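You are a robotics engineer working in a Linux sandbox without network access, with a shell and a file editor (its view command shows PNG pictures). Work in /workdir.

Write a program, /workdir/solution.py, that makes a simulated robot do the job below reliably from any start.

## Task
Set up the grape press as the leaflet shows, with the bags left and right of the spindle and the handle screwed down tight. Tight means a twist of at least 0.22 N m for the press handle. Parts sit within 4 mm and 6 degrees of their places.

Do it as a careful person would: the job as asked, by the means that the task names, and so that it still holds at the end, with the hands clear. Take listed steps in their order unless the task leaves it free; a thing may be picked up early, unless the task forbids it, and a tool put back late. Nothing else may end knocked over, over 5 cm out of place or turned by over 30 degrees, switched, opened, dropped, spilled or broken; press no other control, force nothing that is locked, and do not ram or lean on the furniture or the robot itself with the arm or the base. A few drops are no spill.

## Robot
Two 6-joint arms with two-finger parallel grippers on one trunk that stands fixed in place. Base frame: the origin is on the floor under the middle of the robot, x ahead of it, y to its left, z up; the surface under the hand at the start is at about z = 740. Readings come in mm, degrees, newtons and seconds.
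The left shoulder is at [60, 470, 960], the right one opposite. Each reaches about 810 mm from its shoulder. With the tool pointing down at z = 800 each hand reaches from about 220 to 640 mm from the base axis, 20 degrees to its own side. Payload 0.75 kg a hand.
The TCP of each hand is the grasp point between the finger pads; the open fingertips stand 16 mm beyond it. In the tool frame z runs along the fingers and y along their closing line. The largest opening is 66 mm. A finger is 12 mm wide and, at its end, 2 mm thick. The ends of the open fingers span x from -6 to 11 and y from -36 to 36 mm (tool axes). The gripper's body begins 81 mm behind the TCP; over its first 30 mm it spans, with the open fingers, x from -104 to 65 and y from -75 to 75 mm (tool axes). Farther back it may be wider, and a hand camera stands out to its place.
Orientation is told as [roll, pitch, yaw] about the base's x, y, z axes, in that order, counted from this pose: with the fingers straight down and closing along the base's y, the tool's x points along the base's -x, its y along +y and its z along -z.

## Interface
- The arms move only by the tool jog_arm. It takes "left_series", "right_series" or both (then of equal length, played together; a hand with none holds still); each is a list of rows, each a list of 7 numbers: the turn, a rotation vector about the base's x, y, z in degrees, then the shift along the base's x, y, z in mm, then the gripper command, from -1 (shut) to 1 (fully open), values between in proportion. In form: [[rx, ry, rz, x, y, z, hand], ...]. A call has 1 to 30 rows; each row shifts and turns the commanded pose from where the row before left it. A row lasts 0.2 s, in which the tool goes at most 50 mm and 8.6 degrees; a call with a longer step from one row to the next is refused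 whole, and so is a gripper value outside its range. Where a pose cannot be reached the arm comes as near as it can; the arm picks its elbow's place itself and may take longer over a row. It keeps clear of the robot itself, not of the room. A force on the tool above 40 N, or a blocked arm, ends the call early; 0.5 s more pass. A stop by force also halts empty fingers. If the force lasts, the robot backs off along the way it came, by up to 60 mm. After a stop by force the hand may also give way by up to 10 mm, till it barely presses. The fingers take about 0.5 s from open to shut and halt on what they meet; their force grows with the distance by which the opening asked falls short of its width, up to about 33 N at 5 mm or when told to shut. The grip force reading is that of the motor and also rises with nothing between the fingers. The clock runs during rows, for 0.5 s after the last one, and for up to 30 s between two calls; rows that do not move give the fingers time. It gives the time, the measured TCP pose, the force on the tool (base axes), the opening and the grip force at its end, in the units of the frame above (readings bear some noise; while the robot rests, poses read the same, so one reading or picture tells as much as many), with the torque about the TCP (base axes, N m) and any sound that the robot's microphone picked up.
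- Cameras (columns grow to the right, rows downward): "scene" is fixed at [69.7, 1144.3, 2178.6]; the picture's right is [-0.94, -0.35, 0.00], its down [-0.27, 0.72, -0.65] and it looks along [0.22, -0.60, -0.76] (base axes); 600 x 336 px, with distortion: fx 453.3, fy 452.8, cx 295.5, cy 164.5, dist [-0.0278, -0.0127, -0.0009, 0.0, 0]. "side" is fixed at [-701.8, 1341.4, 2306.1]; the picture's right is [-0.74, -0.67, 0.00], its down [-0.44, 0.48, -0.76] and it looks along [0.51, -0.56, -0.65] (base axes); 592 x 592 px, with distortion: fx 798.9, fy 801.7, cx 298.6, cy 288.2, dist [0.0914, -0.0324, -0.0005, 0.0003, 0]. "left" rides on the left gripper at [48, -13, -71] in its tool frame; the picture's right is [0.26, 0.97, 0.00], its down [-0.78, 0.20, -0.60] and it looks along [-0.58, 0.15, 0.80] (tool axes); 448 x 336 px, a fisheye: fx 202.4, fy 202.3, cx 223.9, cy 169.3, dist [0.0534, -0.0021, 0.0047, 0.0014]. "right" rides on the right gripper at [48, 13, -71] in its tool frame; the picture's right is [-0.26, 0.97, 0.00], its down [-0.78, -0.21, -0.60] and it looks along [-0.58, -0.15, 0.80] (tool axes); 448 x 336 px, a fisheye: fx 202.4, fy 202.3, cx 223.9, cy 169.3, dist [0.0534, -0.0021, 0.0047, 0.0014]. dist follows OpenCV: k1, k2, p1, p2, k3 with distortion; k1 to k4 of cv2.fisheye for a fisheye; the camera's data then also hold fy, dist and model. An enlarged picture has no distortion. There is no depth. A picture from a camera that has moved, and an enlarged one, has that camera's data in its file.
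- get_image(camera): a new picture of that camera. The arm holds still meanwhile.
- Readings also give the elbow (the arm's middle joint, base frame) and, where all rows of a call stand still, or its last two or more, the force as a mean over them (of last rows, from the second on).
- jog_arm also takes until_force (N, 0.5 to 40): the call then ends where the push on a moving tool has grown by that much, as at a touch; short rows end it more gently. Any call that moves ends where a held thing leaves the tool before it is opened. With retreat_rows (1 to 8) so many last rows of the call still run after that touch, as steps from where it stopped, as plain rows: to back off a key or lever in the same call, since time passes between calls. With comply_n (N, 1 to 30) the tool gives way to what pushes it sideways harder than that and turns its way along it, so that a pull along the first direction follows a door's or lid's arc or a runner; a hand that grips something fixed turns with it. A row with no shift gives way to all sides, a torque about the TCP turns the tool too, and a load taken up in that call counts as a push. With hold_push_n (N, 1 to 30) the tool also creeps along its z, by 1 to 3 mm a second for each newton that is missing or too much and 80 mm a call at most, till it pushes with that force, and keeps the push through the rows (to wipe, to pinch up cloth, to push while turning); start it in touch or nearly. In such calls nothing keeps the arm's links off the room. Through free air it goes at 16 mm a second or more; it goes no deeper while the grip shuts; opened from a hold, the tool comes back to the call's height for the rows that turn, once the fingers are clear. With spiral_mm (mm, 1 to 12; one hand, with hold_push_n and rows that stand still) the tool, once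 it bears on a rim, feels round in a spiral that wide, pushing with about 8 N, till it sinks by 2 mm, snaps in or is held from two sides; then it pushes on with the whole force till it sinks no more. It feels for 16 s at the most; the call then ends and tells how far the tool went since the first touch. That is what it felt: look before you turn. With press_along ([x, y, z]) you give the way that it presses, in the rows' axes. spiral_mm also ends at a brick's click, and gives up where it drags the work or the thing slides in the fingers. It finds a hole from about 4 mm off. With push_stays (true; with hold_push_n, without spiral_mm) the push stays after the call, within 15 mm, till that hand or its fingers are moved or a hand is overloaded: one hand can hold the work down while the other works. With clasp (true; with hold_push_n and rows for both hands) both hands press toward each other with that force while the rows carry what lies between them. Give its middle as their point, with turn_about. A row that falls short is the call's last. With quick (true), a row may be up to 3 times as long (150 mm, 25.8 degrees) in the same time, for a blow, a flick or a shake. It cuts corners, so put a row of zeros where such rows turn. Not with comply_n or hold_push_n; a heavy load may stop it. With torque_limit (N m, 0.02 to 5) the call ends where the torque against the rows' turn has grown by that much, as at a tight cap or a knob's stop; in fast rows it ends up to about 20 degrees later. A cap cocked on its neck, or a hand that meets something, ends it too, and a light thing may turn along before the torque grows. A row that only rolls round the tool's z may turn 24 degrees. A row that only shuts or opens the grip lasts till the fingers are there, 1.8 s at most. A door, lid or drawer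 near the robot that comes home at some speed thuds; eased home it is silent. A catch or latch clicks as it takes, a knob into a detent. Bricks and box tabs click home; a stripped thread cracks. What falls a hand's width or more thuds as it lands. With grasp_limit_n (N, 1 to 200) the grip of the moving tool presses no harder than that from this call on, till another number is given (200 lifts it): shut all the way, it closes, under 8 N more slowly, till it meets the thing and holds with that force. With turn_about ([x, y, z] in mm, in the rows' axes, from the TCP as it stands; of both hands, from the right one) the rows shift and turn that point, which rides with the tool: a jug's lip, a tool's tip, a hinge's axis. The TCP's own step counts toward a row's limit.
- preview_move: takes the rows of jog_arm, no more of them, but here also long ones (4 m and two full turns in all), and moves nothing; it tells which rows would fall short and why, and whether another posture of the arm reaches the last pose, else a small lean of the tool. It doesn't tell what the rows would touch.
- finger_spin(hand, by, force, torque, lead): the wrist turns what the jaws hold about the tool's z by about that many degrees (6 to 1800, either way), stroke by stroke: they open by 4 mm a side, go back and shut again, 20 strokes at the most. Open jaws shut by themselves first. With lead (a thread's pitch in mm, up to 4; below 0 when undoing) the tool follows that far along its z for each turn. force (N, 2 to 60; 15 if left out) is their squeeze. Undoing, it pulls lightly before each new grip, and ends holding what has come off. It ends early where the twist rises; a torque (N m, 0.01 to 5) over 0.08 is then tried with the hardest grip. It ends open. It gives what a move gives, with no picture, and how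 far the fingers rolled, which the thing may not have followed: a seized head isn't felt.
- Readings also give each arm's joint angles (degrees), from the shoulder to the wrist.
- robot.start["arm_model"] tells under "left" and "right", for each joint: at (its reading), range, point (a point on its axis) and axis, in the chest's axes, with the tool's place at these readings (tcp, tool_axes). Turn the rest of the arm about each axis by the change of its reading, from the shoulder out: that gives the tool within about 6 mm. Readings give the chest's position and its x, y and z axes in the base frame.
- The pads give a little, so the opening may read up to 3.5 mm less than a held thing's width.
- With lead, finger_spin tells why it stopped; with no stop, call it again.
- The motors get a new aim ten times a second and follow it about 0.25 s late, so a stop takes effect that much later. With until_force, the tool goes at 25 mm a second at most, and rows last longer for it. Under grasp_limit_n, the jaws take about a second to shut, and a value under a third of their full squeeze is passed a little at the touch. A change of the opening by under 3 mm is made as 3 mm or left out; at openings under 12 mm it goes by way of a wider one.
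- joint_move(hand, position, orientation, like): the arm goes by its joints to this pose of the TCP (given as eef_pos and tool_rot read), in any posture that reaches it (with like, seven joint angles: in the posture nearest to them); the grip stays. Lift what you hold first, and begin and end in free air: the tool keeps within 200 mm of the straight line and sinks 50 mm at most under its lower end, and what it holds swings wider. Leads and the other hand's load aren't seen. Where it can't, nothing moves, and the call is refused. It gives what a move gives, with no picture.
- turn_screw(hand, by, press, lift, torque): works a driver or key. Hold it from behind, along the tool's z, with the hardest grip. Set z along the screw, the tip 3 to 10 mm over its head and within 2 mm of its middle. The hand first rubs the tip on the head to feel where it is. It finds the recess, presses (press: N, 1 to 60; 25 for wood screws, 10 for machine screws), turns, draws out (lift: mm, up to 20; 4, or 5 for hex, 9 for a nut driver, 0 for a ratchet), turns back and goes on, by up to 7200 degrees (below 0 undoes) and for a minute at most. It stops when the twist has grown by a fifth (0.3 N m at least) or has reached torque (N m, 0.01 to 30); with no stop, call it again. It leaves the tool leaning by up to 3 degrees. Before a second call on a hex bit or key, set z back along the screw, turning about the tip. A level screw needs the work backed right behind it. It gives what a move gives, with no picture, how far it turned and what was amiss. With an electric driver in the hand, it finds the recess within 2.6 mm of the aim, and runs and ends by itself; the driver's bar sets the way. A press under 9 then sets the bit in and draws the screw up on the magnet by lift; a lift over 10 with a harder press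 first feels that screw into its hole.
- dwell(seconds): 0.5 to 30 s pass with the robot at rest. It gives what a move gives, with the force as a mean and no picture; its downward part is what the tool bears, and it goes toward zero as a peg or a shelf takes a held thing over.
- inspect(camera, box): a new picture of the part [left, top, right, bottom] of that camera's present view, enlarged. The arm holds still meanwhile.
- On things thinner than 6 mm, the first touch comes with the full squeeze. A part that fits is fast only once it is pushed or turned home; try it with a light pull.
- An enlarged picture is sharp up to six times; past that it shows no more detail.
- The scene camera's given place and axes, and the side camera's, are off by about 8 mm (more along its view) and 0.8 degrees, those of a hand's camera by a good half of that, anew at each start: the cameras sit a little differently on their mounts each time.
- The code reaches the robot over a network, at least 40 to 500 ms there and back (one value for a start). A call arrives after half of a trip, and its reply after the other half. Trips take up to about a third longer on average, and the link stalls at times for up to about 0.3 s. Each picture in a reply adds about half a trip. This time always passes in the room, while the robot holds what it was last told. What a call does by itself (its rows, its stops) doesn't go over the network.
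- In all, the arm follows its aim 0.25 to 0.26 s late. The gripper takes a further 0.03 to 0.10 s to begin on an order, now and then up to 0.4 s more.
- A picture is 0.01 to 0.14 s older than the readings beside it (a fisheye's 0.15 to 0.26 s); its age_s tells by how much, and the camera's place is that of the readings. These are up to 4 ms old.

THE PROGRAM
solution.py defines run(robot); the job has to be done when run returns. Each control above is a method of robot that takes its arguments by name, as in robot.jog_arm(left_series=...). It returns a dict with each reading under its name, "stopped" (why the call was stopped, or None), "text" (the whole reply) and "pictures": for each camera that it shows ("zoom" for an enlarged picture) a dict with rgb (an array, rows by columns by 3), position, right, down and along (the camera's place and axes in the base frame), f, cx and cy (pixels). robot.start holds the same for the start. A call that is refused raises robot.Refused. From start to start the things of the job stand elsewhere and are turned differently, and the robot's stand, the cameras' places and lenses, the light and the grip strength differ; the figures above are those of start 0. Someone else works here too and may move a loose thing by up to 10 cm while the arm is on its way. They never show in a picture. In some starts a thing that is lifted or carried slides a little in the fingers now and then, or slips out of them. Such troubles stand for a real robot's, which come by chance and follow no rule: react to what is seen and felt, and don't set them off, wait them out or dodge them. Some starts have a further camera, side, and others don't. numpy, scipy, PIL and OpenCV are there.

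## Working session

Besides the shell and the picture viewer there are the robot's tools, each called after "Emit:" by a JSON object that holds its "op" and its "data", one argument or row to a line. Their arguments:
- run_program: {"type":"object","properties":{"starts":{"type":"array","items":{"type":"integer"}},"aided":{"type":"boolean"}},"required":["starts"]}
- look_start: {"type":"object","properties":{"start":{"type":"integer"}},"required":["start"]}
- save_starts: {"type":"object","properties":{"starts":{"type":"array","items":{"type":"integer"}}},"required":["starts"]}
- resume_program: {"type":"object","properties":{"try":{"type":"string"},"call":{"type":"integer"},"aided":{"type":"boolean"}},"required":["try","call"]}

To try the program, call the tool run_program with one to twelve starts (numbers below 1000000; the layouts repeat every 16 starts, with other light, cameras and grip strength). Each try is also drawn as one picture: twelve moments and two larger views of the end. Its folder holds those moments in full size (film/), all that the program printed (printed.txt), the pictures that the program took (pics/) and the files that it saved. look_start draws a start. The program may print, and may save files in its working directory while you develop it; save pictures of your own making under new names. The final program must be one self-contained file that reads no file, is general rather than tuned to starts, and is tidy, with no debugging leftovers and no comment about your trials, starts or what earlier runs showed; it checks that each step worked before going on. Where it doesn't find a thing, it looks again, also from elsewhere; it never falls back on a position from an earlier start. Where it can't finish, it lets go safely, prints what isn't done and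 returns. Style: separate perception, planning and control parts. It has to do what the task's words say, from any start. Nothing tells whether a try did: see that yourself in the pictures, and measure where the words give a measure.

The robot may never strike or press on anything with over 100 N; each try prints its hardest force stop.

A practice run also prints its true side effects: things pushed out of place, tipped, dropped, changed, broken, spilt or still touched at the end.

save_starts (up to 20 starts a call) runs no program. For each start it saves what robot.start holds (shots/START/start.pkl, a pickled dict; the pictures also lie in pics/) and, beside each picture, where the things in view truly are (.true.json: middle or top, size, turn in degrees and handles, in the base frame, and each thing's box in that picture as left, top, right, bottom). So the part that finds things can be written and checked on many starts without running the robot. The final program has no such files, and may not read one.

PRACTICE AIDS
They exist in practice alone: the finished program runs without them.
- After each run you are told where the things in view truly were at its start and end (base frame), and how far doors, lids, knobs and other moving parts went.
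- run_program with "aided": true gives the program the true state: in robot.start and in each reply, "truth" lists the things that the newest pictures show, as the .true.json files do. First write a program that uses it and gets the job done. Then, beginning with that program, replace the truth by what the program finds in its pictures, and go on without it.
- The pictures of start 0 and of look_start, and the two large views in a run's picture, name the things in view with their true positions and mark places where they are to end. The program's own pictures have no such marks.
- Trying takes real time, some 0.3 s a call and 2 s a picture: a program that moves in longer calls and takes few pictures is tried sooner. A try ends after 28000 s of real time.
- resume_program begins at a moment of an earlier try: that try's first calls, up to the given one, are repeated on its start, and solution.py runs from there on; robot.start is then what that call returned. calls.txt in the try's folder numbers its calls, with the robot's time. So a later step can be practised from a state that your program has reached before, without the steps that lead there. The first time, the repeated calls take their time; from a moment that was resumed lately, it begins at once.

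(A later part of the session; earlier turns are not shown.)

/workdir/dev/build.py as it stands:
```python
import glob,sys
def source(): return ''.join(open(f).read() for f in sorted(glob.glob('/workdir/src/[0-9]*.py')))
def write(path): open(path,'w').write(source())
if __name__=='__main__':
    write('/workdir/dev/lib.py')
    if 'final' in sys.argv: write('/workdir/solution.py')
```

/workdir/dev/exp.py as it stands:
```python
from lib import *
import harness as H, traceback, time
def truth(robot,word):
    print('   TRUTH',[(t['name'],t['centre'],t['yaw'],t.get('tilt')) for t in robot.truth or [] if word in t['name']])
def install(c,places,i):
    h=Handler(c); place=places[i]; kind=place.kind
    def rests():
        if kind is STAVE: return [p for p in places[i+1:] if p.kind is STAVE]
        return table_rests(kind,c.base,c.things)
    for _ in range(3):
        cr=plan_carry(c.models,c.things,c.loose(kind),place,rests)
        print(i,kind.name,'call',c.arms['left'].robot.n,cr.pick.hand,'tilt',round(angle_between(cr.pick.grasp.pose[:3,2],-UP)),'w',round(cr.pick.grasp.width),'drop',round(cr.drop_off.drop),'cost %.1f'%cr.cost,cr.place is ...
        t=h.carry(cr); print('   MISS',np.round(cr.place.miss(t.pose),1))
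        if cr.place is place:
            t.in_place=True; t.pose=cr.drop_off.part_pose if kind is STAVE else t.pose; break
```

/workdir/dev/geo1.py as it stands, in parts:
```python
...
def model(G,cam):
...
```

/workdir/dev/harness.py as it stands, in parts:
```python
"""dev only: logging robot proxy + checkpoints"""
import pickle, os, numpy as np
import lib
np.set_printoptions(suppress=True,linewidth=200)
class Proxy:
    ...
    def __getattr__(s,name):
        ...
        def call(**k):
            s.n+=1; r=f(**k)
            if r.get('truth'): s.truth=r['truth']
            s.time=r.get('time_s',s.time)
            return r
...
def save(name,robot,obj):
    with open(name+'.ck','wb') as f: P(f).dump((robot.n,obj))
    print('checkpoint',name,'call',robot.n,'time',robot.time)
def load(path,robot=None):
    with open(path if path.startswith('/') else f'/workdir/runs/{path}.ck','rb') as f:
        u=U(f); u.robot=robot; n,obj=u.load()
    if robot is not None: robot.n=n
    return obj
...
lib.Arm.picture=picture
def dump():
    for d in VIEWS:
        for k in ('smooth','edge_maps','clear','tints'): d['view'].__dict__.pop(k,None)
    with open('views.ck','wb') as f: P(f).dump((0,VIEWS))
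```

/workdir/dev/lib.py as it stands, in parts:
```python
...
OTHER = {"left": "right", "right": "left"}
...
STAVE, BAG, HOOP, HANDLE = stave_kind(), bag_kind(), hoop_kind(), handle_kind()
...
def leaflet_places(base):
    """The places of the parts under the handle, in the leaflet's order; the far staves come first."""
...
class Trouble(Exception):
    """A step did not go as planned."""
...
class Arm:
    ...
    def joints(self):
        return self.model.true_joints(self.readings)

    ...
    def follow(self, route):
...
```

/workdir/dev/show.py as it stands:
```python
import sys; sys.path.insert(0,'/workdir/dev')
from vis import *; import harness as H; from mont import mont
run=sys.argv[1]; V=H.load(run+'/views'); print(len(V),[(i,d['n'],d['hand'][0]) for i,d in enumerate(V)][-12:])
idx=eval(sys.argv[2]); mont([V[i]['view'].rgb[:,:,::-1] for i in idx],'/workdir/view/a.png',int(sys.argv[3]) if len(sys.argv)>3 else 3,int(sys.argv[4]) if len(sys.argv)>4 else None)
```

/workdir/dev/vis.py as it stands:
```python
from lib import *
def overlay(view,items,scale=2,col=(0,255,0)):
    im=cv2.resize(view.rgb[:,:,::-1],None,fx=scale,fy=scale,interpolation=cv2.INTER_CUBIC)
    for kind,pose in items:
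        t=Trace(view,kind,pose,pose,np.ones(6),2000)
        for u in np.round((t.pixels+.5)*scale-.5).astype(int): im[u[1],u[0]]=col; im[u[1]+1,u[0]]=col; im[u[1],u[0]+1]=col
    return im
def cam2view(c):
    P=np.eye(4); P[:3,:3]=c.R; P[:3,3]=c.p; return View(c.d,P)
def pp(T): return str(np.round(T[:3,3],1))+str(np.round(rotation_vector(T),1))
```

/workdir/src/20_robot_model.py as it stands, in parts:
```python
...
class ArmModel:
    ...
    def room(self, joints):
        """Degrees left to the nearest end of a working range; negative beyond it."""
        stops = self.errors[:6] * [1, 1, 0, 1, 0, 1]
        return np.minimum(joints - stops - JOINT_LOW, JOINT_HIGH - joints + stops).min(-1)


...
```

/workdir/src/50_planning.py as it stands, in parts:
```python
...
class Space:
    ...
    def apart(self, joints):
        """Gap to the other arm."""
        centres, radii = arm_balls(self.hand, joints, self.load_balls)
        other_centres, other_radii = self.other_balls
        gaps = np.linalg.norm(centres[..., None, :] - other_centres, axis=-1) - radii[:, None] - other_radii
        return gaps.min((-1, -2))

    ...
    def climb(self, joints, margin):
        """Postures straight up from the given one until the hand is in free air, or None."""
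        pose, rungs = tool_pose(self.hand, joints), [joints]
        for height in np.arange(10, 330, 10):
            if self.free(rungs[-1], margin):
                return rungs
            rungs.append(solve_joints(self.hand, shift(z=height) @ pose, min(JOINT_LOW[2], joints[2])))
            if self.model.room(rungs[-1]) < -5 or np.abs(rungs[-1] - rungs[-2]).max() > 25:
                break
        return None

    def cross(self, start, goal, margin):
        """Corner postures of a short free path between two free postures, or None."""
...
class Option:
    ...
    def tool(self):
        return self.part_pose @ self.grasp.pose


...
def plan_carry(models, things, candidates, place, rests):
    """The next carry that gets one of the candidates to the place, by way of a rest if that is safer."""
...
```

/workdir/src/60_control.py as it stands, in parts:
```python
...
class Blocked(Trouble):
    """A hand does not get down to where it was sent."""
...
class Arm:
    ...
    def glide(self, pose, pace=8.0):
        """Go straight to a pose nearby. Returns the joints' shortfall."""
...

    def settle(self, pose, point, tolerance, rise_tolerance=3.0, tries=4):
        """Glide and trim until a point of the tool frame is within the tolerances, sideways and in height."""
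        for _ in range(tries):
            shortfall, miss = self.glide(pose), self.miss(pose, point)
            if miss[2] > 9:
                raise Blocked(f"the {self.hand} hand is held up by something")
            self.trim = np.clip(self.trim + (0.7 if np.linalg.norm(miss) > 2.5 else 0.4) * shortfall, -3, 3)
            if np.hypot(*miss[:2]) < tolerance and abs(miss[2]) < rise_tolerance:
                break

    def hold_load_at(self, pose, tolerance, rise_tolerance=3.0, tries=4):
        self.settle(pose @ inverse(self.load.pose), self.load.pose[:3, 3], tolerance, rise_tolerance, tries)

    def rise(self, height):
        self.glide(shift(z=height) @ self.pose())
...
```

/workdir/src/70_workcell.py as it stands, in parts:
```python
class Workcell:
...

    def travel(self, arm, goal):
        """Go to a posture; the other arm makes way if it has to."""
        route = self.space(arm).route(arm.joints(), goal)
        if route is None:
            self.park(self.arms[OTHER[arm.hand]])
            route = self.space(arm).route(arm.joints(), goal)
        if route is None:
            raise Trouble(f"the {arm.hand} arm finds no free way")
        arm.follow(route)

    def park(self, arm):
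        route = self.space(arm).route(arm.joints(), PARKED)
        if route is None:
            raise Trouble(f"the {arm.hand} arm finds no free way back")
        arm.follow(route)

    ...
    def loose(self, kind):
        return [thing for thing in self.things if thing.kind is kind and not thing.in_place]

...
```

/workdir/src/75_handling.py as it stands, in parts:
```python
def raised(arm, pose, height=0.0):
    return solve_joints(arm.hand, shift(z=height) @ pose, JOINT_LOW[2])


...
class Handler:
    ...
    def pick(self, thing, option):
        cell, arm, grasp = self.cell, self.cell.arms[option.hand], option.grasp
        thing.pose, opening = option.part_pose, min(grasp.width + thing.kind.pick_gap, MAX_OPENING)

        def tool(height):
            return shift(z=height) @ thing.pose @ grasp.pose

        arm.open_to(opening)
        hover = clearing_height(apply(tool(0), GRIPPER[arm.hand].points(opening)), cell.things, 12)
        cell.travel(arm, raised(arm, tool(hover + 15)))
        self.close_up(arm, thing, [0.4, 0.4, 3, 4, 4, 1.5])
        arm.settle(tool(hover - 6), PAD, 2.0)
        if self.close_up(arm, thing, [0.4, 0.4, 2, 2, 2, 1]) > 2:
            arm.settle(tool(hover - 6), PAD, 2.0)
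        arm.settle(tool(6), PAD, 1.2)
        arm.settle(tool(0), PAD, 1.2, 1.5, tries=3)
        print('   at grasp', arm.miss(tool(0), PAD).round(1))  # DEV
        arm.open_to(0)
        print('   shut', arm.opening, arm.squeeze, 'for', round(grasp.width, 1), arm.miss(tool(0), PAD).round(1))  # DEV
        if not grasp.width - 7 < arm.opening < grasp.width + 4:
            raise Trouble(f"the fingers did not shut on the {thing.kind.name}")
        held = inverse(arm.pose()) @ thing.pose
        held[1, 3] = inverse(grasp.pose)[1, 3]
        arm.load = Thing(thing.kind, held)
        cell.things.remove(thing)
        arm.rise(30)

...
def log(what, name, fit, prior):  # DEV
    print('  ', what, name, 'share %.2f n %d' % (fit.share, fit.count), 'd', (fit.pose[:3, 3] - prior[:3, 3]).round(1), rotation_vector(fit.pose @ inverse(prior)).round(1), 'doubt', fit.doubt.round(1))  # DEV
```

View /workdir/runs/019_start9/film.png

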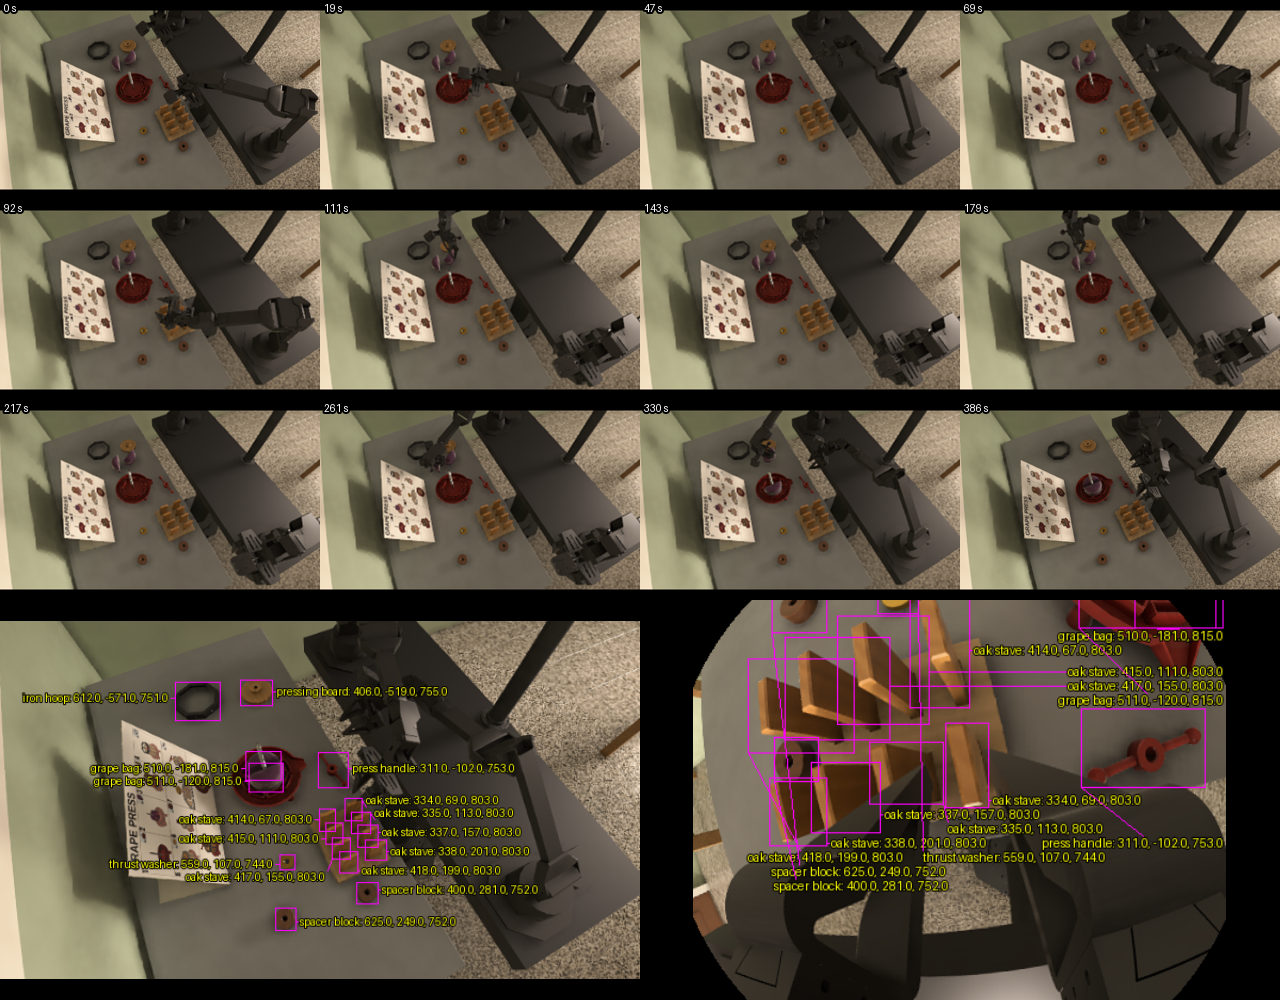

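```bash
cd /workdir; python3 - <<'EOF'
def sub(path,a,b,n=1):
    s=open(path).read(); assert s.count(a)>=1,(path,a); open(path,'w').write(s.replace(a,b) if n==0 else s.replace(a,b,n))
p='/workdir/src/60_control.py'
s=open(p).read()
i=s.index('    def settle('); j=s.index('    def hold_load_at(')
s=s[:i]+'''    def settle(self, pose, point, tolerance, rise_tolerance=3.0, tries=4):
        """Glide and trim until a point of the tool frame is within the tolerances, sideways and in height."""
        for attempt in range(max(tries, 5)):
            shortfall, miss = self.glide(pose), self.miss(pose, point)
            size = np.linalg.norm(miss)
            self.trim = np.clip(self.trim + (min(0.7, 5 / size) if size > 2.5 else 0.4) * shortfall, -3, 3)
            close = np.hypot(*miss[:2]) < tolerance and abs(miss[2]) < rise_tolerance
            if abs(miss[2]) > 5: print('      far', attempt, miss.round(1), shortfall.round(2), self.direction, self.trim.round(2))  # DEV
            if close or (attempt + 1 >= tries and miss[2] < 6):
                return
        self.trim = np.zeros(6)
        raise Blocked(f"the {self.hand} hand is held up by something")

'''+s[j:]
open(p,'w').write(s)
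p='/workdir/dev/harness.py'
sub(p,"            s.n+=1; r=f(**k)\n","            s.n+=1; t=time.time(); r=f(**k); T.setdefault(name,[]).append(time.time()-t)\n")
sub(p,"import pickle, os, numpy as np\n","import pickle, os, time, numpy as np\nT={}; T0=time.time()\n")
sub(p,"def dump():\n","def dump():\n    print('wall',round(time.time()-T0),'cpu',round(time.process_time()),{k:(len(v),round(sum(v))) for k,v in T.items()})\n")
EOF
python3 dev/build.py; cat > solution.py <<'EOF'
import sys,time
sys.path.insert(0, '/workdir/dev')
from exp import *
def run(robot):
    robot=H.Proxy(robot); t0=time.time()
    try:
        c=H.load('019_start9/done1',robot)
        places=leaflet_places(c.base)
        for i in range(2,5):
            install(c,places,i); H.save(f'done{i}',robot,c)
    except Exception: traceback.print_exc(file=sys.stdout)
    finally: H.dump()
EOF
```

```text
(no output)
```

Emit:
{"op": "resume_program", "data": {
  "try": "019_start9",
  "call": 222,
  "aided": true
}}

```text
start 9: the program ran to its end; ended at 391 s after 10 calls; force stops 0; side effects: none; picture: runs/020_start9/film.png
truly, at the start (base frame, mm): oak stave middle [338.0, 201.0, 803.0], turned -91.0 degrees; oak stave middle [337.0, 157.0, 803.0], turned -91.0 degrees; oak stave middle [335.0, 113.0, 803.0], turned -91.0 degrees; oak stave middle [334.0, 69.0, 803.0], turned -91.0 degrees; oak stave middle [418.0, 199.0, 803.0], turned -91.0 degrees; oak stave middle [417.0, 155.0, 803.0], turned -91.0 degrees; oak stave middle [415.0, 111.0, 803.0], turned -91.0 degrees; oak stave middle [414.0, 67.0, 803.0], turned -91.0 degrees; iron hoop middle [612.0, -571.0, 751.0], turned -156.0 degrees; grape bag middle [433.0, -377.0, 775.0], turned 127.0 degrees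; grape bag middle [545.0, -377.0, 775.0], turned -16.0 degrees; pressing board middle [406.0, -519.0, 755.0], turned -78.0 degrees; spacer block middle [625.0, 249.0, 752.0], turned 61.0 degrees; spacer block middle [400.0, 281.0, 752.0], turned -90.0 degrees; thrust washer middle [559.0, 107.0, 744.0], turned -54.0 degrees; press handle middle [311.0, -102.0, 753.0], turned 99.0 degrees
truly, at the end (base frame, mm): oak stave middle [338.0, 201.0, 803.0], turned -91.0 degrees; oak stave middle [337.0, 157.0, 803.0], turned -91.0 degrees; oak stave middle [335.0, 113.0, 803.0], turned -91.0 degrees; oak stave middle [334.0, 69.0, 803.0], turned -91.0 degrees; oak stave middle [418.0, 199.0, 803.0], turned -91.0 degrees; oak stave middle [417.0, 155.0, 803.0], turned -91.0 degrees; oak stave middle [415.0, 111.0, 803.0], turned -91.0 degrees; oak stave middle [414.0, 67.0, 803.0], turned -91.0 degrees; iron hoop middle [612.0, -571.0, 751.0], turned -156.0 degrees; grape bag middle [510.0, -181.0, 815.0], turned -89.0 degrees; grape bag middle [511.0, -120.0, 815.0], turned 90.0 degrees; pressing board middle [406.0, -519.0, 755.0], turned -78.0 degrees; spacer block middle [625.0, 249.0, 752.0], turned 61.0 degrees; spacer block middle [400.0, 281.0, 752.0], turned -90.0 degrees; thrust washer middle [559.0, 107.0, 744.0], turned -54.0 degrees; press handle middle [311.0, -102.0, 753.0], turned 99.0 degrees
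2 stave call 222 right tilt 30 w 10 drop 0 cost 0.7 True
   close stave share 0.94 n 183 d [ 1.9  3.  -0.9] [-0.1  0.1 -0.1] doubt [0.1 0.1 0.1 0.1 0.1 0.3]
      far 0 [-3.1  2.  16.6] [-0.31  1.71 -0.12 -0.16 -0.39  0.6 ] [-1.  1.  1. -1. -1.  1.] [ 0.12  0.34  0.03 -0.21 -0.24  0.43]
      far 1 [-3.3  1.6 15.9] [-0.34  1.69 -0.24 -0.08 -0.39  0.5 ] [-1.  1.  1. -1. -1.  1.] [ 0.02  0.86 -0.05 -0.23 -0.36  0.59]
      far 2 [-3.1  1.3 14.9] [-0.31  1.66 -0.37 -0.1  -0.29  0.51] [-1.  1.  1. -1. -1.  1.] [-0.08  1.41 -0.17 -0.27 -0.46  0.75]
      far 3 [-3.3  1.  14.4] [-0.33  1.61 -0.34 -0.09 -0.41  0.5 ] [-1.  1. -1. -1. -1.  1.] [-0.19  1.95 -0.28 -0.3  -0.6   0.92]
      far 4 [-3.2  0.6 13.4] [-0.31  1.47 -0.27 -0.09 -0.52  0.49] [-1.  1. -1. -1. -1.  1.] [-0.31  2.48 -0.38 -0.33 -0.78  1.1 ]
Traceback (most recent call last):
  File "solution.py", line 10, in run
    install(c,places,i); H.save(f'done{i}',robot,c)
    ~~~~~~~^^^^^^^^^^^^
  File "/workdir/dev/exp.py", line 13, in install
    t=h.carry(cr); print('   MISS',np.round(cr.place.miss(t.pose),1))
  File "/workdir/dev/lib.py", line 1607, in carry
    self.pick(carry.thing, carry.pick)
    ~~~~~~~~~^^^^^^^^^^^^^^^^^^^^^^^^^
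  File "/workdir/dev/lib.py", line 1471, in pick
    arm.settle(tool(hover - 6), PAD, 2.0)
    ~~~~~~~~~~^^^^^^^^^^^^^^^^^^^^^^^^^^^
  File "/workdir/dev/lib.py", line 1257, in settle
    raise Blocked(f"the {self.hand} hand is held up by something")
lib.Blocked: the right hand is held up by something
wall 537 cpu 2 {'jog_arm': (8, 16), 'dwell': (1, 1), 'inspect': (1, 1)}
```

```bash
cd /workdir; cat > dev/pr.sh <<'EOF'
grep -v -e anchor -e '   down' -e 'at grasp' -e checkpoint /workdir/runs/$1/printed.txt | sed 's/doubt.*//; s/  */ /g' | cut -c1-170
EOF
sh dev/pr.sh 020_start9; grep checkpoint runs/020_start9/printed.txt
```

```text
2 stave call 222 right tilt 30 w 10 drop 0 cost 0.7 True
 close stave share 0.94 n 183 d [ 1.9 3. -0.9] [-0.1 0.1 -0.1] 
 far 0 [-3.1 2. 16.6] [-0.31 1.71 -0.12 -0.16 -0.39 0.6 ] [-1. 1. 1. -1. -1. 1.] [ 0.12 0.34 0.03 -0.21 -0.24 0.43]
 far 1 [-3.3 1.6 15.9] [-0.34 1.69 -0.24 -0.08 -0.39 0.5 ] [-1. 1. 1. -1. -1. 1.] [ 0.02 0.86 -0.05 -0.23 -0.36 0.59]
 far 2 [-3.1 1.3 14.9] [-0.31 1.66 -0.37 -0.1 -0.29 0.51] [-1. 1. 1. -1. -1. 1.] [-0.08 1.41 -0.17 -0.27 -0.46 0.75]
 far 3 [-3.3 1. 14.4] [-0.33 1.61 -0.34 -0.09 -0.41 0.5 ] [-1. 1. -1. -1. -1. 1.] [-0.19 1.95 -0.28 -0.3 -0.6 0.92]
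 far 4 [-3.2 0.6 13.4] [-0.31 1.47 -0.27 -0.09 -0.52 0.49] [-1. 1. -1. -1. -1. 1.] [-0.31 2.48 -0.38 -0.33 -0.78 1.1 ]
Traceback (most recent call last):
 File "solution.py", line 10, in run
 install(c,places,i); H.save(f'done{i}',robot,c)
 ~~~~~~~^^^^^^^^^^^^
 File "/workdir/dev/exp.py", line 13, in install
 t=h.carry(cr); print(' MISS',np.round(cr.place.miss(t.pose),1))
 File "/workdir/dev/lib.py", line 1607, in carry
 self.pick(carry.thing, carry.pick)
 ~~~~~~~~~^^^^^^^^^^^^^^^^^^^^^^^^^
 File "/workdir/dev/lib.py", line 1471, in pick
 arm.settle(tool(hover - 6), PAD, 2.0)
 ~~~~~~~~~~^^^^^^^^^^^^^^^^^^^^^^^^^^^
 File "/workdir/dev/lib.py", line 1257, in settle
 raise Blocked(f"the {self.hand} hand is held up by something")
lib.Blocked: the right hand is held up by something
wall 537 cpu 2 {'jog_arm': (8, 16), 'dwell': (1, 1), 'inspect': (1, 1)}
```

```bash
cd /workdir
cat > dev/ed.py <<'EOF'
def sub(path,a,b,n=1):
    path=path if path.startswith('/') else '/workdir/src/'+path
    s=open(path).read(); assert s.count(a)>=1,(path,a); open(path,'w').write(s.replace(a,b) if n==0 else s.replace(a,b,n))
def cut(path,a,b,new):
    """replace from the start of a up to (not including) b; b None = to the end"""
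    path=path if path.startswith('/') else '/workdir/src/'+path
    s=open(path).read(); i=s.index(a); j=len(s) if b is None else s.index(b,i); open(path,'w').write(s[:i]+new+s[j:])
EOF
PYTHONPATH=dev python3 - <<'EOF'
from ed import *
sub('50_planning.py','''            if self.model.room(rungs[-1]) < -5 or np.abs(rungs[-1] - rungs[-2]).max() > 25:
                break
''','''            if self.model.room(rungs[-1]) < -5 or np.abs(rungs[-1] - rungs[-2]).max() > 25:
                break
            if self.apart(rungs[-1]) < min(10, self.apart(joints) - 3):
                break
''')
cut('70_workcell.py','    def travel(','    def park(','''    def travel(self, arm, goal, later=()):
        """Go to a posture; the other arm makes way for it, and for the postures that come later."""
        space = self.space(arm)
        route = space.route(arm.joints(), goal) if space.apart(np.array([goal, *later])).min() > 20 else None
        if route is None:
            self.park(self.arms[OTHER[arm.hand]])
            route = self.space(arm).route(arm.joints(), goal)
        if route is None:
            raise Trouble(f"the {arm.hand} arm finds no free way")
        arm.follow(route)

''')
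sub('75_handling.py','cell.travel(arm, raised(arm, tool(hover + 15)))','cell.travel(arm, raised(arm, tool(hover + 15)), [raised(arm, tool(0))])')
EOF
python3 dev/build.py; PYTHONPATH=dev python3 - <<'EOF'
from exp import *
c=H.load('019_start9/done1'); places=leaflet_places(c.base)
cr=plan_carry(c.models,c.things,c.loose(STAVE),places[2],lambda:[]); arm=c.arms['right']
print([c.space(arm).apart(raised(arm,cr.pick.tool(),z)).round() for z in (0,20,40,80)])
EOF
```

```text
Traceback (most recent call last):
  File "<stdin>", line 1, in <module>
  File "/workdir/dev/exp.py", line 1, in <module>
    from lib import *
  File "/workdir/dev/lib.py", line 9, in <module>
    import cv2
ModuleNotFoundError: No module named 'cv2'
```

Emit:
{"op": "resume_program", "data": {
  "try": "019_start9",
  "call": 222,
  "aided": true
}}

```text
start 9: the program ran to its end; ended at 598 s after 145 calls; force stops 0; side effects: none; picture: runs/021_start9/film.png
truly, at the start (base frame, mm): oak stave middle [338.0, 201.0, 803.0], turned -91.0 degrees; oak stave middle [337.0, 157.0, 803.0], turned -91.0 degrees; oak stave middle [335.0, 113.0, 803.0], turned -91.0 degrees; oak stave middle [334.0, 69.0, 803.0], turned -91.0 degrees; oak stave middle [418.0, 199.0, 803.0], turned -91.0 degrees; oak stave middle [417.0, 155.0, 803.0], turned -91.0 degrees; oak stave middle [415.0, 111.0, 803.0], turned -91.0 degrees; oak stave middle [414.0, 67.0, 803.0], turned -91.0 degrees; iron hoop middle [612.0, -571.0, 751.0], turned -156.0 degrees; grape bag middle [433.0, -377.0, 775.0], turned 127.0 degrees; grape bag middle [545.0, -377.0, 775.0], turned -16.0 degrees; pressing board middle [406.0, -519.0, 755.0], turned -78.0 degrees; spacer block middle [625.0, 249.0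, 752.0], turned 61.0 degrees; spacer block middle [400.0, 281.0, 752.0], turned -90.0 degrees; thrust washer middle [559.0, 107.0, 744.0], turned -54.0 degrees; press handle middle [311.0, -102.0, 753.0], turned 99.0 degrees
truly, at the end (base frame, mm): oak stave middle [338.0, 201.0, 803.0], turned -91.0 degrees; oak stave middle [337.0, 157.0, 803.0], turned -91.0 degrees; oak stave middle [557.0, -102.0, 837.0], turned -135.0 degrees; oak stave middle [577.0, -150.0, 837.0], turned 0.0 degrees; oak stave middle [418.0, 199.0, 803.0], turned -91.0 degrees; oak stave middle [417.0, 155.0, 803.0], turned -91.0 degrees; oak stave middle [415.0, 111.0, 803.0], turned -91.0 degrees; oak stave middle [557.0, -197.0, 837.0], turned -45.0 degrees; iron hoop middle [612.0, -571.0, 751.0], turned -156.0 degrees; grape bag middle [510.0, -181.0, 815.0], turned -89.0 degrees; grape bag middle [511.0, -120.0, 815.0], turned 90.0 degrees; pressing board middle [406.0, -519.0, 755.0], turned -78.0 degrees; spacer block middle [625.0, 249.0, 752.0], turned 61.0 degrees; spacer block middle [400.0, 281.0, 752.0], turned -90.0 degrees; thrust washer middle [559.0, 107.0, 744.0], turned -54.0 degrees; press handle middle [311.0, -102.0, 753.0], turned 99.0 degrees
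5] [2.6 1.8 0.4] [4.3 2.8 0.2]
   peck IN  [0. 0.] [-0.2 -1.4  3.7] [ 0.1 -1.1 -0.6] [ 0.7 -0.7 -0.9] [ 0.2 -0.6 -7.3]
   down 1 [-0.1 -1.1  0.9]
   let go at [-0.1 -1.1  0.9]
   anchor right share 0.40 n 31 d [ 0.7 -0.2  0.2] [-0. -0.  0.] doubt [0.1 0.1 0.1 0.1 0.1 0.6]
   anchor left share 0.46 n 22 d [ 0.3 -0.3  0.1] [ 0. -0. -0.] doubt [0.1 0.1 0.1 0.2 0.9 0.8]
   placed stave share 0.87 n 234 d [-0.  -1.6  1.1] [-0.2 -0.1 -0.5] doubt [0.1 0.1 0.2 0.1 0.1 0.1]
   MISS [1.8 0.5]
checkpoint done3 call 323 time 534.5
4 stave call 323 left tilt 55 w 10 drop 0 cost 1.7 True
   close stave share 0.94 n 184 d [1.3 1.3 0.3] [ 0.1 -0.   0.2] doubt [0.2 0.1 0.1 0.1 0.5 0.2]
   close stave share 0.97 n 214 d [ 0.3 -0.2  0. ] [-0.1 -0.   0. ] doubt [0.2 0.1 0.1 0.1 0.6 0.2]
   at grasp [0.4 0.2 0.6]
   shut 8.9 32.9 for 10 [ 0.4 -0.2  0.2]
   anchor left share 0.52 n 12 d [-1.4 -0.6  0.1] [ 0.  -0.1 -0. ] doubt [0.1 0.1 0.1 0.5 0.9 1. ]
   anchor right share 0.94 n 68 d [0.5 0.4 0.1] [0. 0. 0.] doubt [0.1 0.1 0.1 0.3 0.8 0.7]
   held stave share 0.77 n 315 d [ 0.4 -0.6  1.8] [ 0.1 -0.5 -0.2] doubt [0.1 0.1 0.1 0.1 0.1 0.1]
      far 0 [-1.   1.   6.8] [-0.05  0.52 -0.05  0.15  0.45 -0.04] [-1.  1. -1.  1. -1. -1.] [-0.04  0.32  0.11 -0.11  0.3   0.14]
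      far 1 [-3.   4.  -6.1] [-0.04 -0.42  0.22  0.25 -0.47 -0.33] [-1.  1. -1.  1.  1. -1.] [-0.06  0.05  0.25  0.04  0.   -0.07]
      far 0 [0.6 0.9 7.3] [ 0.04  0.51  0.22  0.11 -0.43  0.  ] [-1. -1.  1. -1. -1.  1.] [-0.08 -0.57  2.33 -0.15 -1.59  0.36]
   down 102 [ 0.  1. 98.]
   down 83 [ 0.1  0.2 85.1]
   down 64 [ 0.3  0.6 63.1]
   down 46 [ 0.5  0.5 44.1]
   down 27 [-0.6  0.7 25.6]
   anchor left share 0.70 n 31 d [ 0.5 -1.8  0.3] [-0.  0. -0.] doubt [0.1 0.1 0.1 0.3 0.4 0.5]
   anchor right share 0.76 n 34 d [0.6 0.4 0.1] [-0. -0.  0.] doubt [0.1 0.1 0.1 0.2 0.9 0.7]
   held stave share 0.90 n 256 d [-0.5  0.3 -0.8] [0.1 0.  0.1] doubt [0.1 0.1 0.1 0.2 0.1 0.1]
   peck IN  [0. 0.] [-0.5  0.1  4.3] [-1.1 -1.8  0.8] [-0.5 -1.6 -3.8]
   down 1 [-0.1 -1.3  3. ]
   let go at [-0.1 -1.3  3. ]
   anchor left share 0.42 n 22 d [-0.4 -1.8  0.9] [-0. -0. -0.] doubt [0.1 0.1 0.1 0.6 0.4 0.6]
   anchor right share 0.61 n 27 d [0.7 0.4 0.3] [-0.  0.  0.] doubt [0.1 0.1 0.1 0.2 0.7 0.7]
   placed stave share 0.69 n 237 d [ 0.  -2.4  0.5] [ 0.2 -0.   0.1] doubt [0.2 0.1 0.1 0.  0.1 0.1]
   MISS [2.7 0.2]
checkpoint done4 call 367 time 597.6
wall 296 cpu 9 {'jog_arm': (97, 228), 'dwell': (24, 30), 'inspect': (24, 29)}
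```

```bash
cd /workdir; sh dev/pr.sh 021_start9; grep checkpoint runs/021_start9/printed.txt
```

```text
2 stave call 222 right tilt 30 w 10 drop 0 cost 0.7 True
 close stave share 0.97 n 189 d [ 1.9 2.8 -1.2] [-0.1 0.1 -0.2] 
 far 0 [-1.4 4.6 5.6] [-0.3 0.36 0.23 0.21 0.55 -0.14] [-1. 1. -1. -1. -1. 1.] [ 0.02 0.08 0.22 -0.02 0.24 0.16]
 close stave share 0.96 n 188 d [-0.1 0.2 0.1] [0. 0.1 0. ] 
 shut 8.9 32.8 for 10 [ 0.2 -1.2 -4.7]
 held stave share 0.92 n 296 d [-1.1 -1.3 0.6] [-0.3 0.2 -0.2] 
 far 0 [ 2.1 -0.4 5.1] [ 0.04 0.2 0.59 0.2 -0.38 0.05] [-1. -1. 1. 1. -1. -1.] [ 0.02 -0.27 0.86 0.18 -0.38 -0.14]
 held stave share 0.84 n 299 d [ 0.1 3.7 -0.3] [ 1.5 0.4 -0.2] 
 far 0 [ 0.1 -1. -5. ] [ 0.27 -0.32 -0.48 -0.49 0.5 0.32] [ 1. 1. 1. -1. -1. 1.] [ 0.25 -0.5 0.4 -0.1 0.03 0.17]
 peck IN [0. 0.] [ 0. -0. 4.5] [0.2 1.4 0.6] [-0.4 2.1 -2.7] [-0.4 2.2 -3.7]
 let go at [0.2 2.1 1.9]
 placed stave share 0.73 n 259 d [ 0.6 3. -0.1] [ 0.5 0.2 -0.3] 
 MISS [2.7 0.6]
3 stave call 269 right tilt 35 w 10 drop 0 cost 1.3 True
 close stave share 0.97 n 189 d [ 1.9 2.5 -1.1] [-0.1 0.1 -0.1] 
 close stave share 0.92 n 171 d [ 0.2 -0.2 -0.1] [-0. 0. -0.] 
 shut 8.9 32.8 for 10 [ 0.1 -0.1 0.3]
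 held stave share 0.80 n 201 d [-0.8 -0.3 1.8] [0.1 0. 1. ] 
 held stave share 0.90 n 232 d [ 0.1 -1.1 0.2] [-0.1 -0. -0.6] 
 peck out [0. 0.] [ 1. -0. 4.] [1.4 0.8 0.5] [2.6 1.8 0.4] [4.3 2.8 0.2]
 peck IN [0. 0.] [-0.2 -1.4 3.7] [ 0.1 -1.1 -0.6] [ 0.7 -0.7 -0.9] [ 0.2 -0.6 -7.3]
 let go at [-0.1 -1.1 0.9]
 placed stave share 0.87 n 234 d [-0. -1.6 1.1] [-0.2 -0.1 -0.5] 
 MISS [1.8 0.5]
4 stave call 323 left tilt 55 w 10 drop 0 cost 1.7 True
 close stave share 0.94 n 184 d [1.3 1.3 0.3] [ 0.1 -0. 0.2] 
 close stave share 0.97 n 214 d [ 0.3 -0.2 0. ] [-0.1 -0. 0. ] 
 shut 8.9 32.9 for 10 [ 0.4 -0.2 0.2]
 held stave share 0.77 n 315 d [ 0.4 -0.6 1.8] [ 0.1 -0.5 -0.2] 
 far 0 [-1. 1. 6.8] [-0.05 0.52 -0.05 0.15 0.45 -0.04] [-1. 1. -1. 1. -1. -1.] [-0.04 0.32 0.11 -0.11 0.3 0.14]
 far 1 [-3. 4. -6.1] [-0.04 -0.42 0.22 0.25 -0.47 -0.33] [-1. 1. -1. 1. 1. -1.] [-0.06 0.05 0.25 0.04 0. -0.07]
 far 0 [0.6 0.9 7.3] [ 0.04 0.51 0.22 0.11 -0.43 0. ] [-1. -1. 1. -1. -1. 1.] [-0.08 -0.57 2.33 -0.15 -1.59 0.36]
 held stave share 0.90 n 256 d [-0.5 0.3 -0.8] [0.1 0. 0.1] 
 peck IN [0. 0.] [-0.5 0.1 4.3] [-1.1 -1.8 0.8] [-0.5 -1.6 -3.8]
 let go at [-0.1 -1.3 3. ]
 placed stave share 0.69 n 237 d [ 0. -2.4 0.5] [ 0.2 -0. 0.1] 
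 MISS [2.7 0.2]
wall 296 cpu 9 {'jog_arm': (97, 228), 'dwell': (24, 30), 'inspect': (24, 29)}
checkpoint done2 call 269 time 447.4
checkpoint done3 call 323 time 534.5
checkpoint done4 call 367 time 597.6
```

```bash
cd /workdir; sed 's/  */ /g' runs/021_start9/printed.txt | head -46 | grep -v -e far -e down; python3 dev/show.py 021_start9 "[2,3,4,5,6,7,12,13,14,15,20,21]" 4 330
```

```text
2 stave call 222 right tilt 30 w 10 drop 0 cost 0.7 True
 close stave share 0.97 n 189 d [ 1.9 2.8 -1.2] [-0.1 0.1 -0.2] doubt [0.1 0.1 0.1 0.1 0.1 0.3]
 close stave share 0.96 n 188 d [-0.1 0.2 0.1] [0. 0.1 0. ] doubt [0.2 0.1 0.1 0.1 0.2 0.3]
 at grasp [ 0.2 -1.4 -4.7]
 shut 8.9 32.8 for 10 [ 0.2 -1.2 -4.7]
 anchor right share 0.99 n 95 d [1. 0.5 0.1] [-0. -0. -0.] doubt [0.1 0.1 0.1 0.2 0.2 0.6]
 anchor left share 0.77 n 127 d [ 1. -0.5 0.5] [ 0. -0. -0.] doubt [0.1 0.1 0.1 0.2 0.7 0.4]
 held stave share 0.92 n 296 d [-1.1 -1.3 0.6] [-0.3 0.2 -0.2] doubt [0.1 0.2 0.1 0.1 0.1 0.2]
 anchor right share 1.00 n 58 d [ 0.9 0.5 -0.2] [-0. -0. -0.] doubt [0.1 0.1 0.1 0.1 0.2 0.6]
 anchor left share 0.84 n 101 d [0.9 0. 0.4] [ 0. -0. -0.] doubt [0.1 0.1 0.1 0.1 0.6 0.4]
 held stave share 0.84 n 299 d [ 0.1 3.7 -0.3] [ 1.5 0.4 -0.2] doubt [0.1 0.2 0.1 0.1 0. 0.1]
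 peck IN [0. 0.] [ 0. -0. 4.5] [0.2 1.4 0.6] [-0.4 2.1 -2.7] [-0.4 2.2 -3.7]
 let go at [0.2 2.1 1.9]
 anchor right share 0.49 n 54 d [1.1 0.8 0.2] [-0. -0. 0.] doubt [0.1 0.1 0.1 0.1 0.1 0.6]
 anchor left share 0.72 n 120 d [ 0.8 -0.4 0.9] [ 0. -0. -0.] doubt [0.1 0.1 0.1 0.1 0.6 0.4]
 placed stave share 0.73 n 259 d [ 0.6 3. -0.1] [ 0.5 0.2 -0.3] doubt [0.2 0.1 0.1 0. 0.2 0.1]
 MISS [2.7 0.6]
checkpoint done2 call 269 time 447.4
3 stave call 269 right tilt 35 w 10 drop 0 cost 1.3 True
 close stave share 0.97 n 189 d [ 1.9 2.5 -1.1] [-0.1 0.1 -0.1] doubt [0.1 0.1 0.1 0.1 0.1 0.3]
 close stave share 0.92 n 171 d [ 0.2 -0.2 -0.1] [-0. 0. -0.] doubt [0.2 0.1 0.1 0.1 0.2 0.3]
 at grasp [-0.1 -0.6 0.2]
 shut 8.9 32.8 for 10 [ 0.1 -0.1 0.3]
 anchor right share 1.00 n 66 d [ 0.8 -0.1 0.1] [-0. 0. 0.] doubt [0.1 0.1 0.1 0.2 0.3 0.7]
 anchor left share 0.93 n 14 d [ 0.4 -0.3 0.9] [-0. 0. 0.] doubt [0.1 0.1 0.1 0.4 0.9 0.3]
 held stave share 0.80 n 201 d [-0.8 -0.3 1.8] [0.1 0. 1. ] doubt [0.2 0.2 0.3 0.2 0.1 0.2]
 anchor right share 1.00 n 43 d [ 0.8 -0.2 -0.2] [-0. 0. -0.] doubt [0.1 0.1 0.1 0.2 0.2 0.7]
 anchor left share 0.43 n 23 d [ 0.5 -0.2 -0. ] [ 0. 0. -0.] doubt [0.1 0.1 0.1 0.2 1. 1. ]
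 held stave share 0.90 n 232 d [ 0.1 -1.1 0.2] [-0.1 -0. -0.6] doubt [0.1 0.1 0.2 0.1 0.1 0.1]
 peck out [0. 0.] [ 1. -0. 4.] [1.4 0.8 0.5] [2.6 1.8 0.4] [4.3 2.8 0.2]
 peck IN [0. 0.] [-0.2 -1.4 3.7] [ 0.1 -1.1 -0.6] [ 0.7 -0.7 -0.9] [ 0.2 -0.6 -7.3]
 let go at [-0.1 -1.1 0.9]
 anchor right share 0.40 n 31 d [ 0.7 -0.2 0.2] [-0. -0. 0.] doubt [0.1 0.1 0.1 0.1 0.1 0.6]
24 [(12, 301, 'r'), (13, 303, 'l'), (14, 321, 'r'), (15, 323, 'l'), (16, 328, 'l'), (17, 332, 'l'), (18, 341, 'l'), (19, 343, 'r'), (20, 355, 'l'), (21, 357, 'r'), (22, 365, 'l'), (23, 367, 'r')]
```

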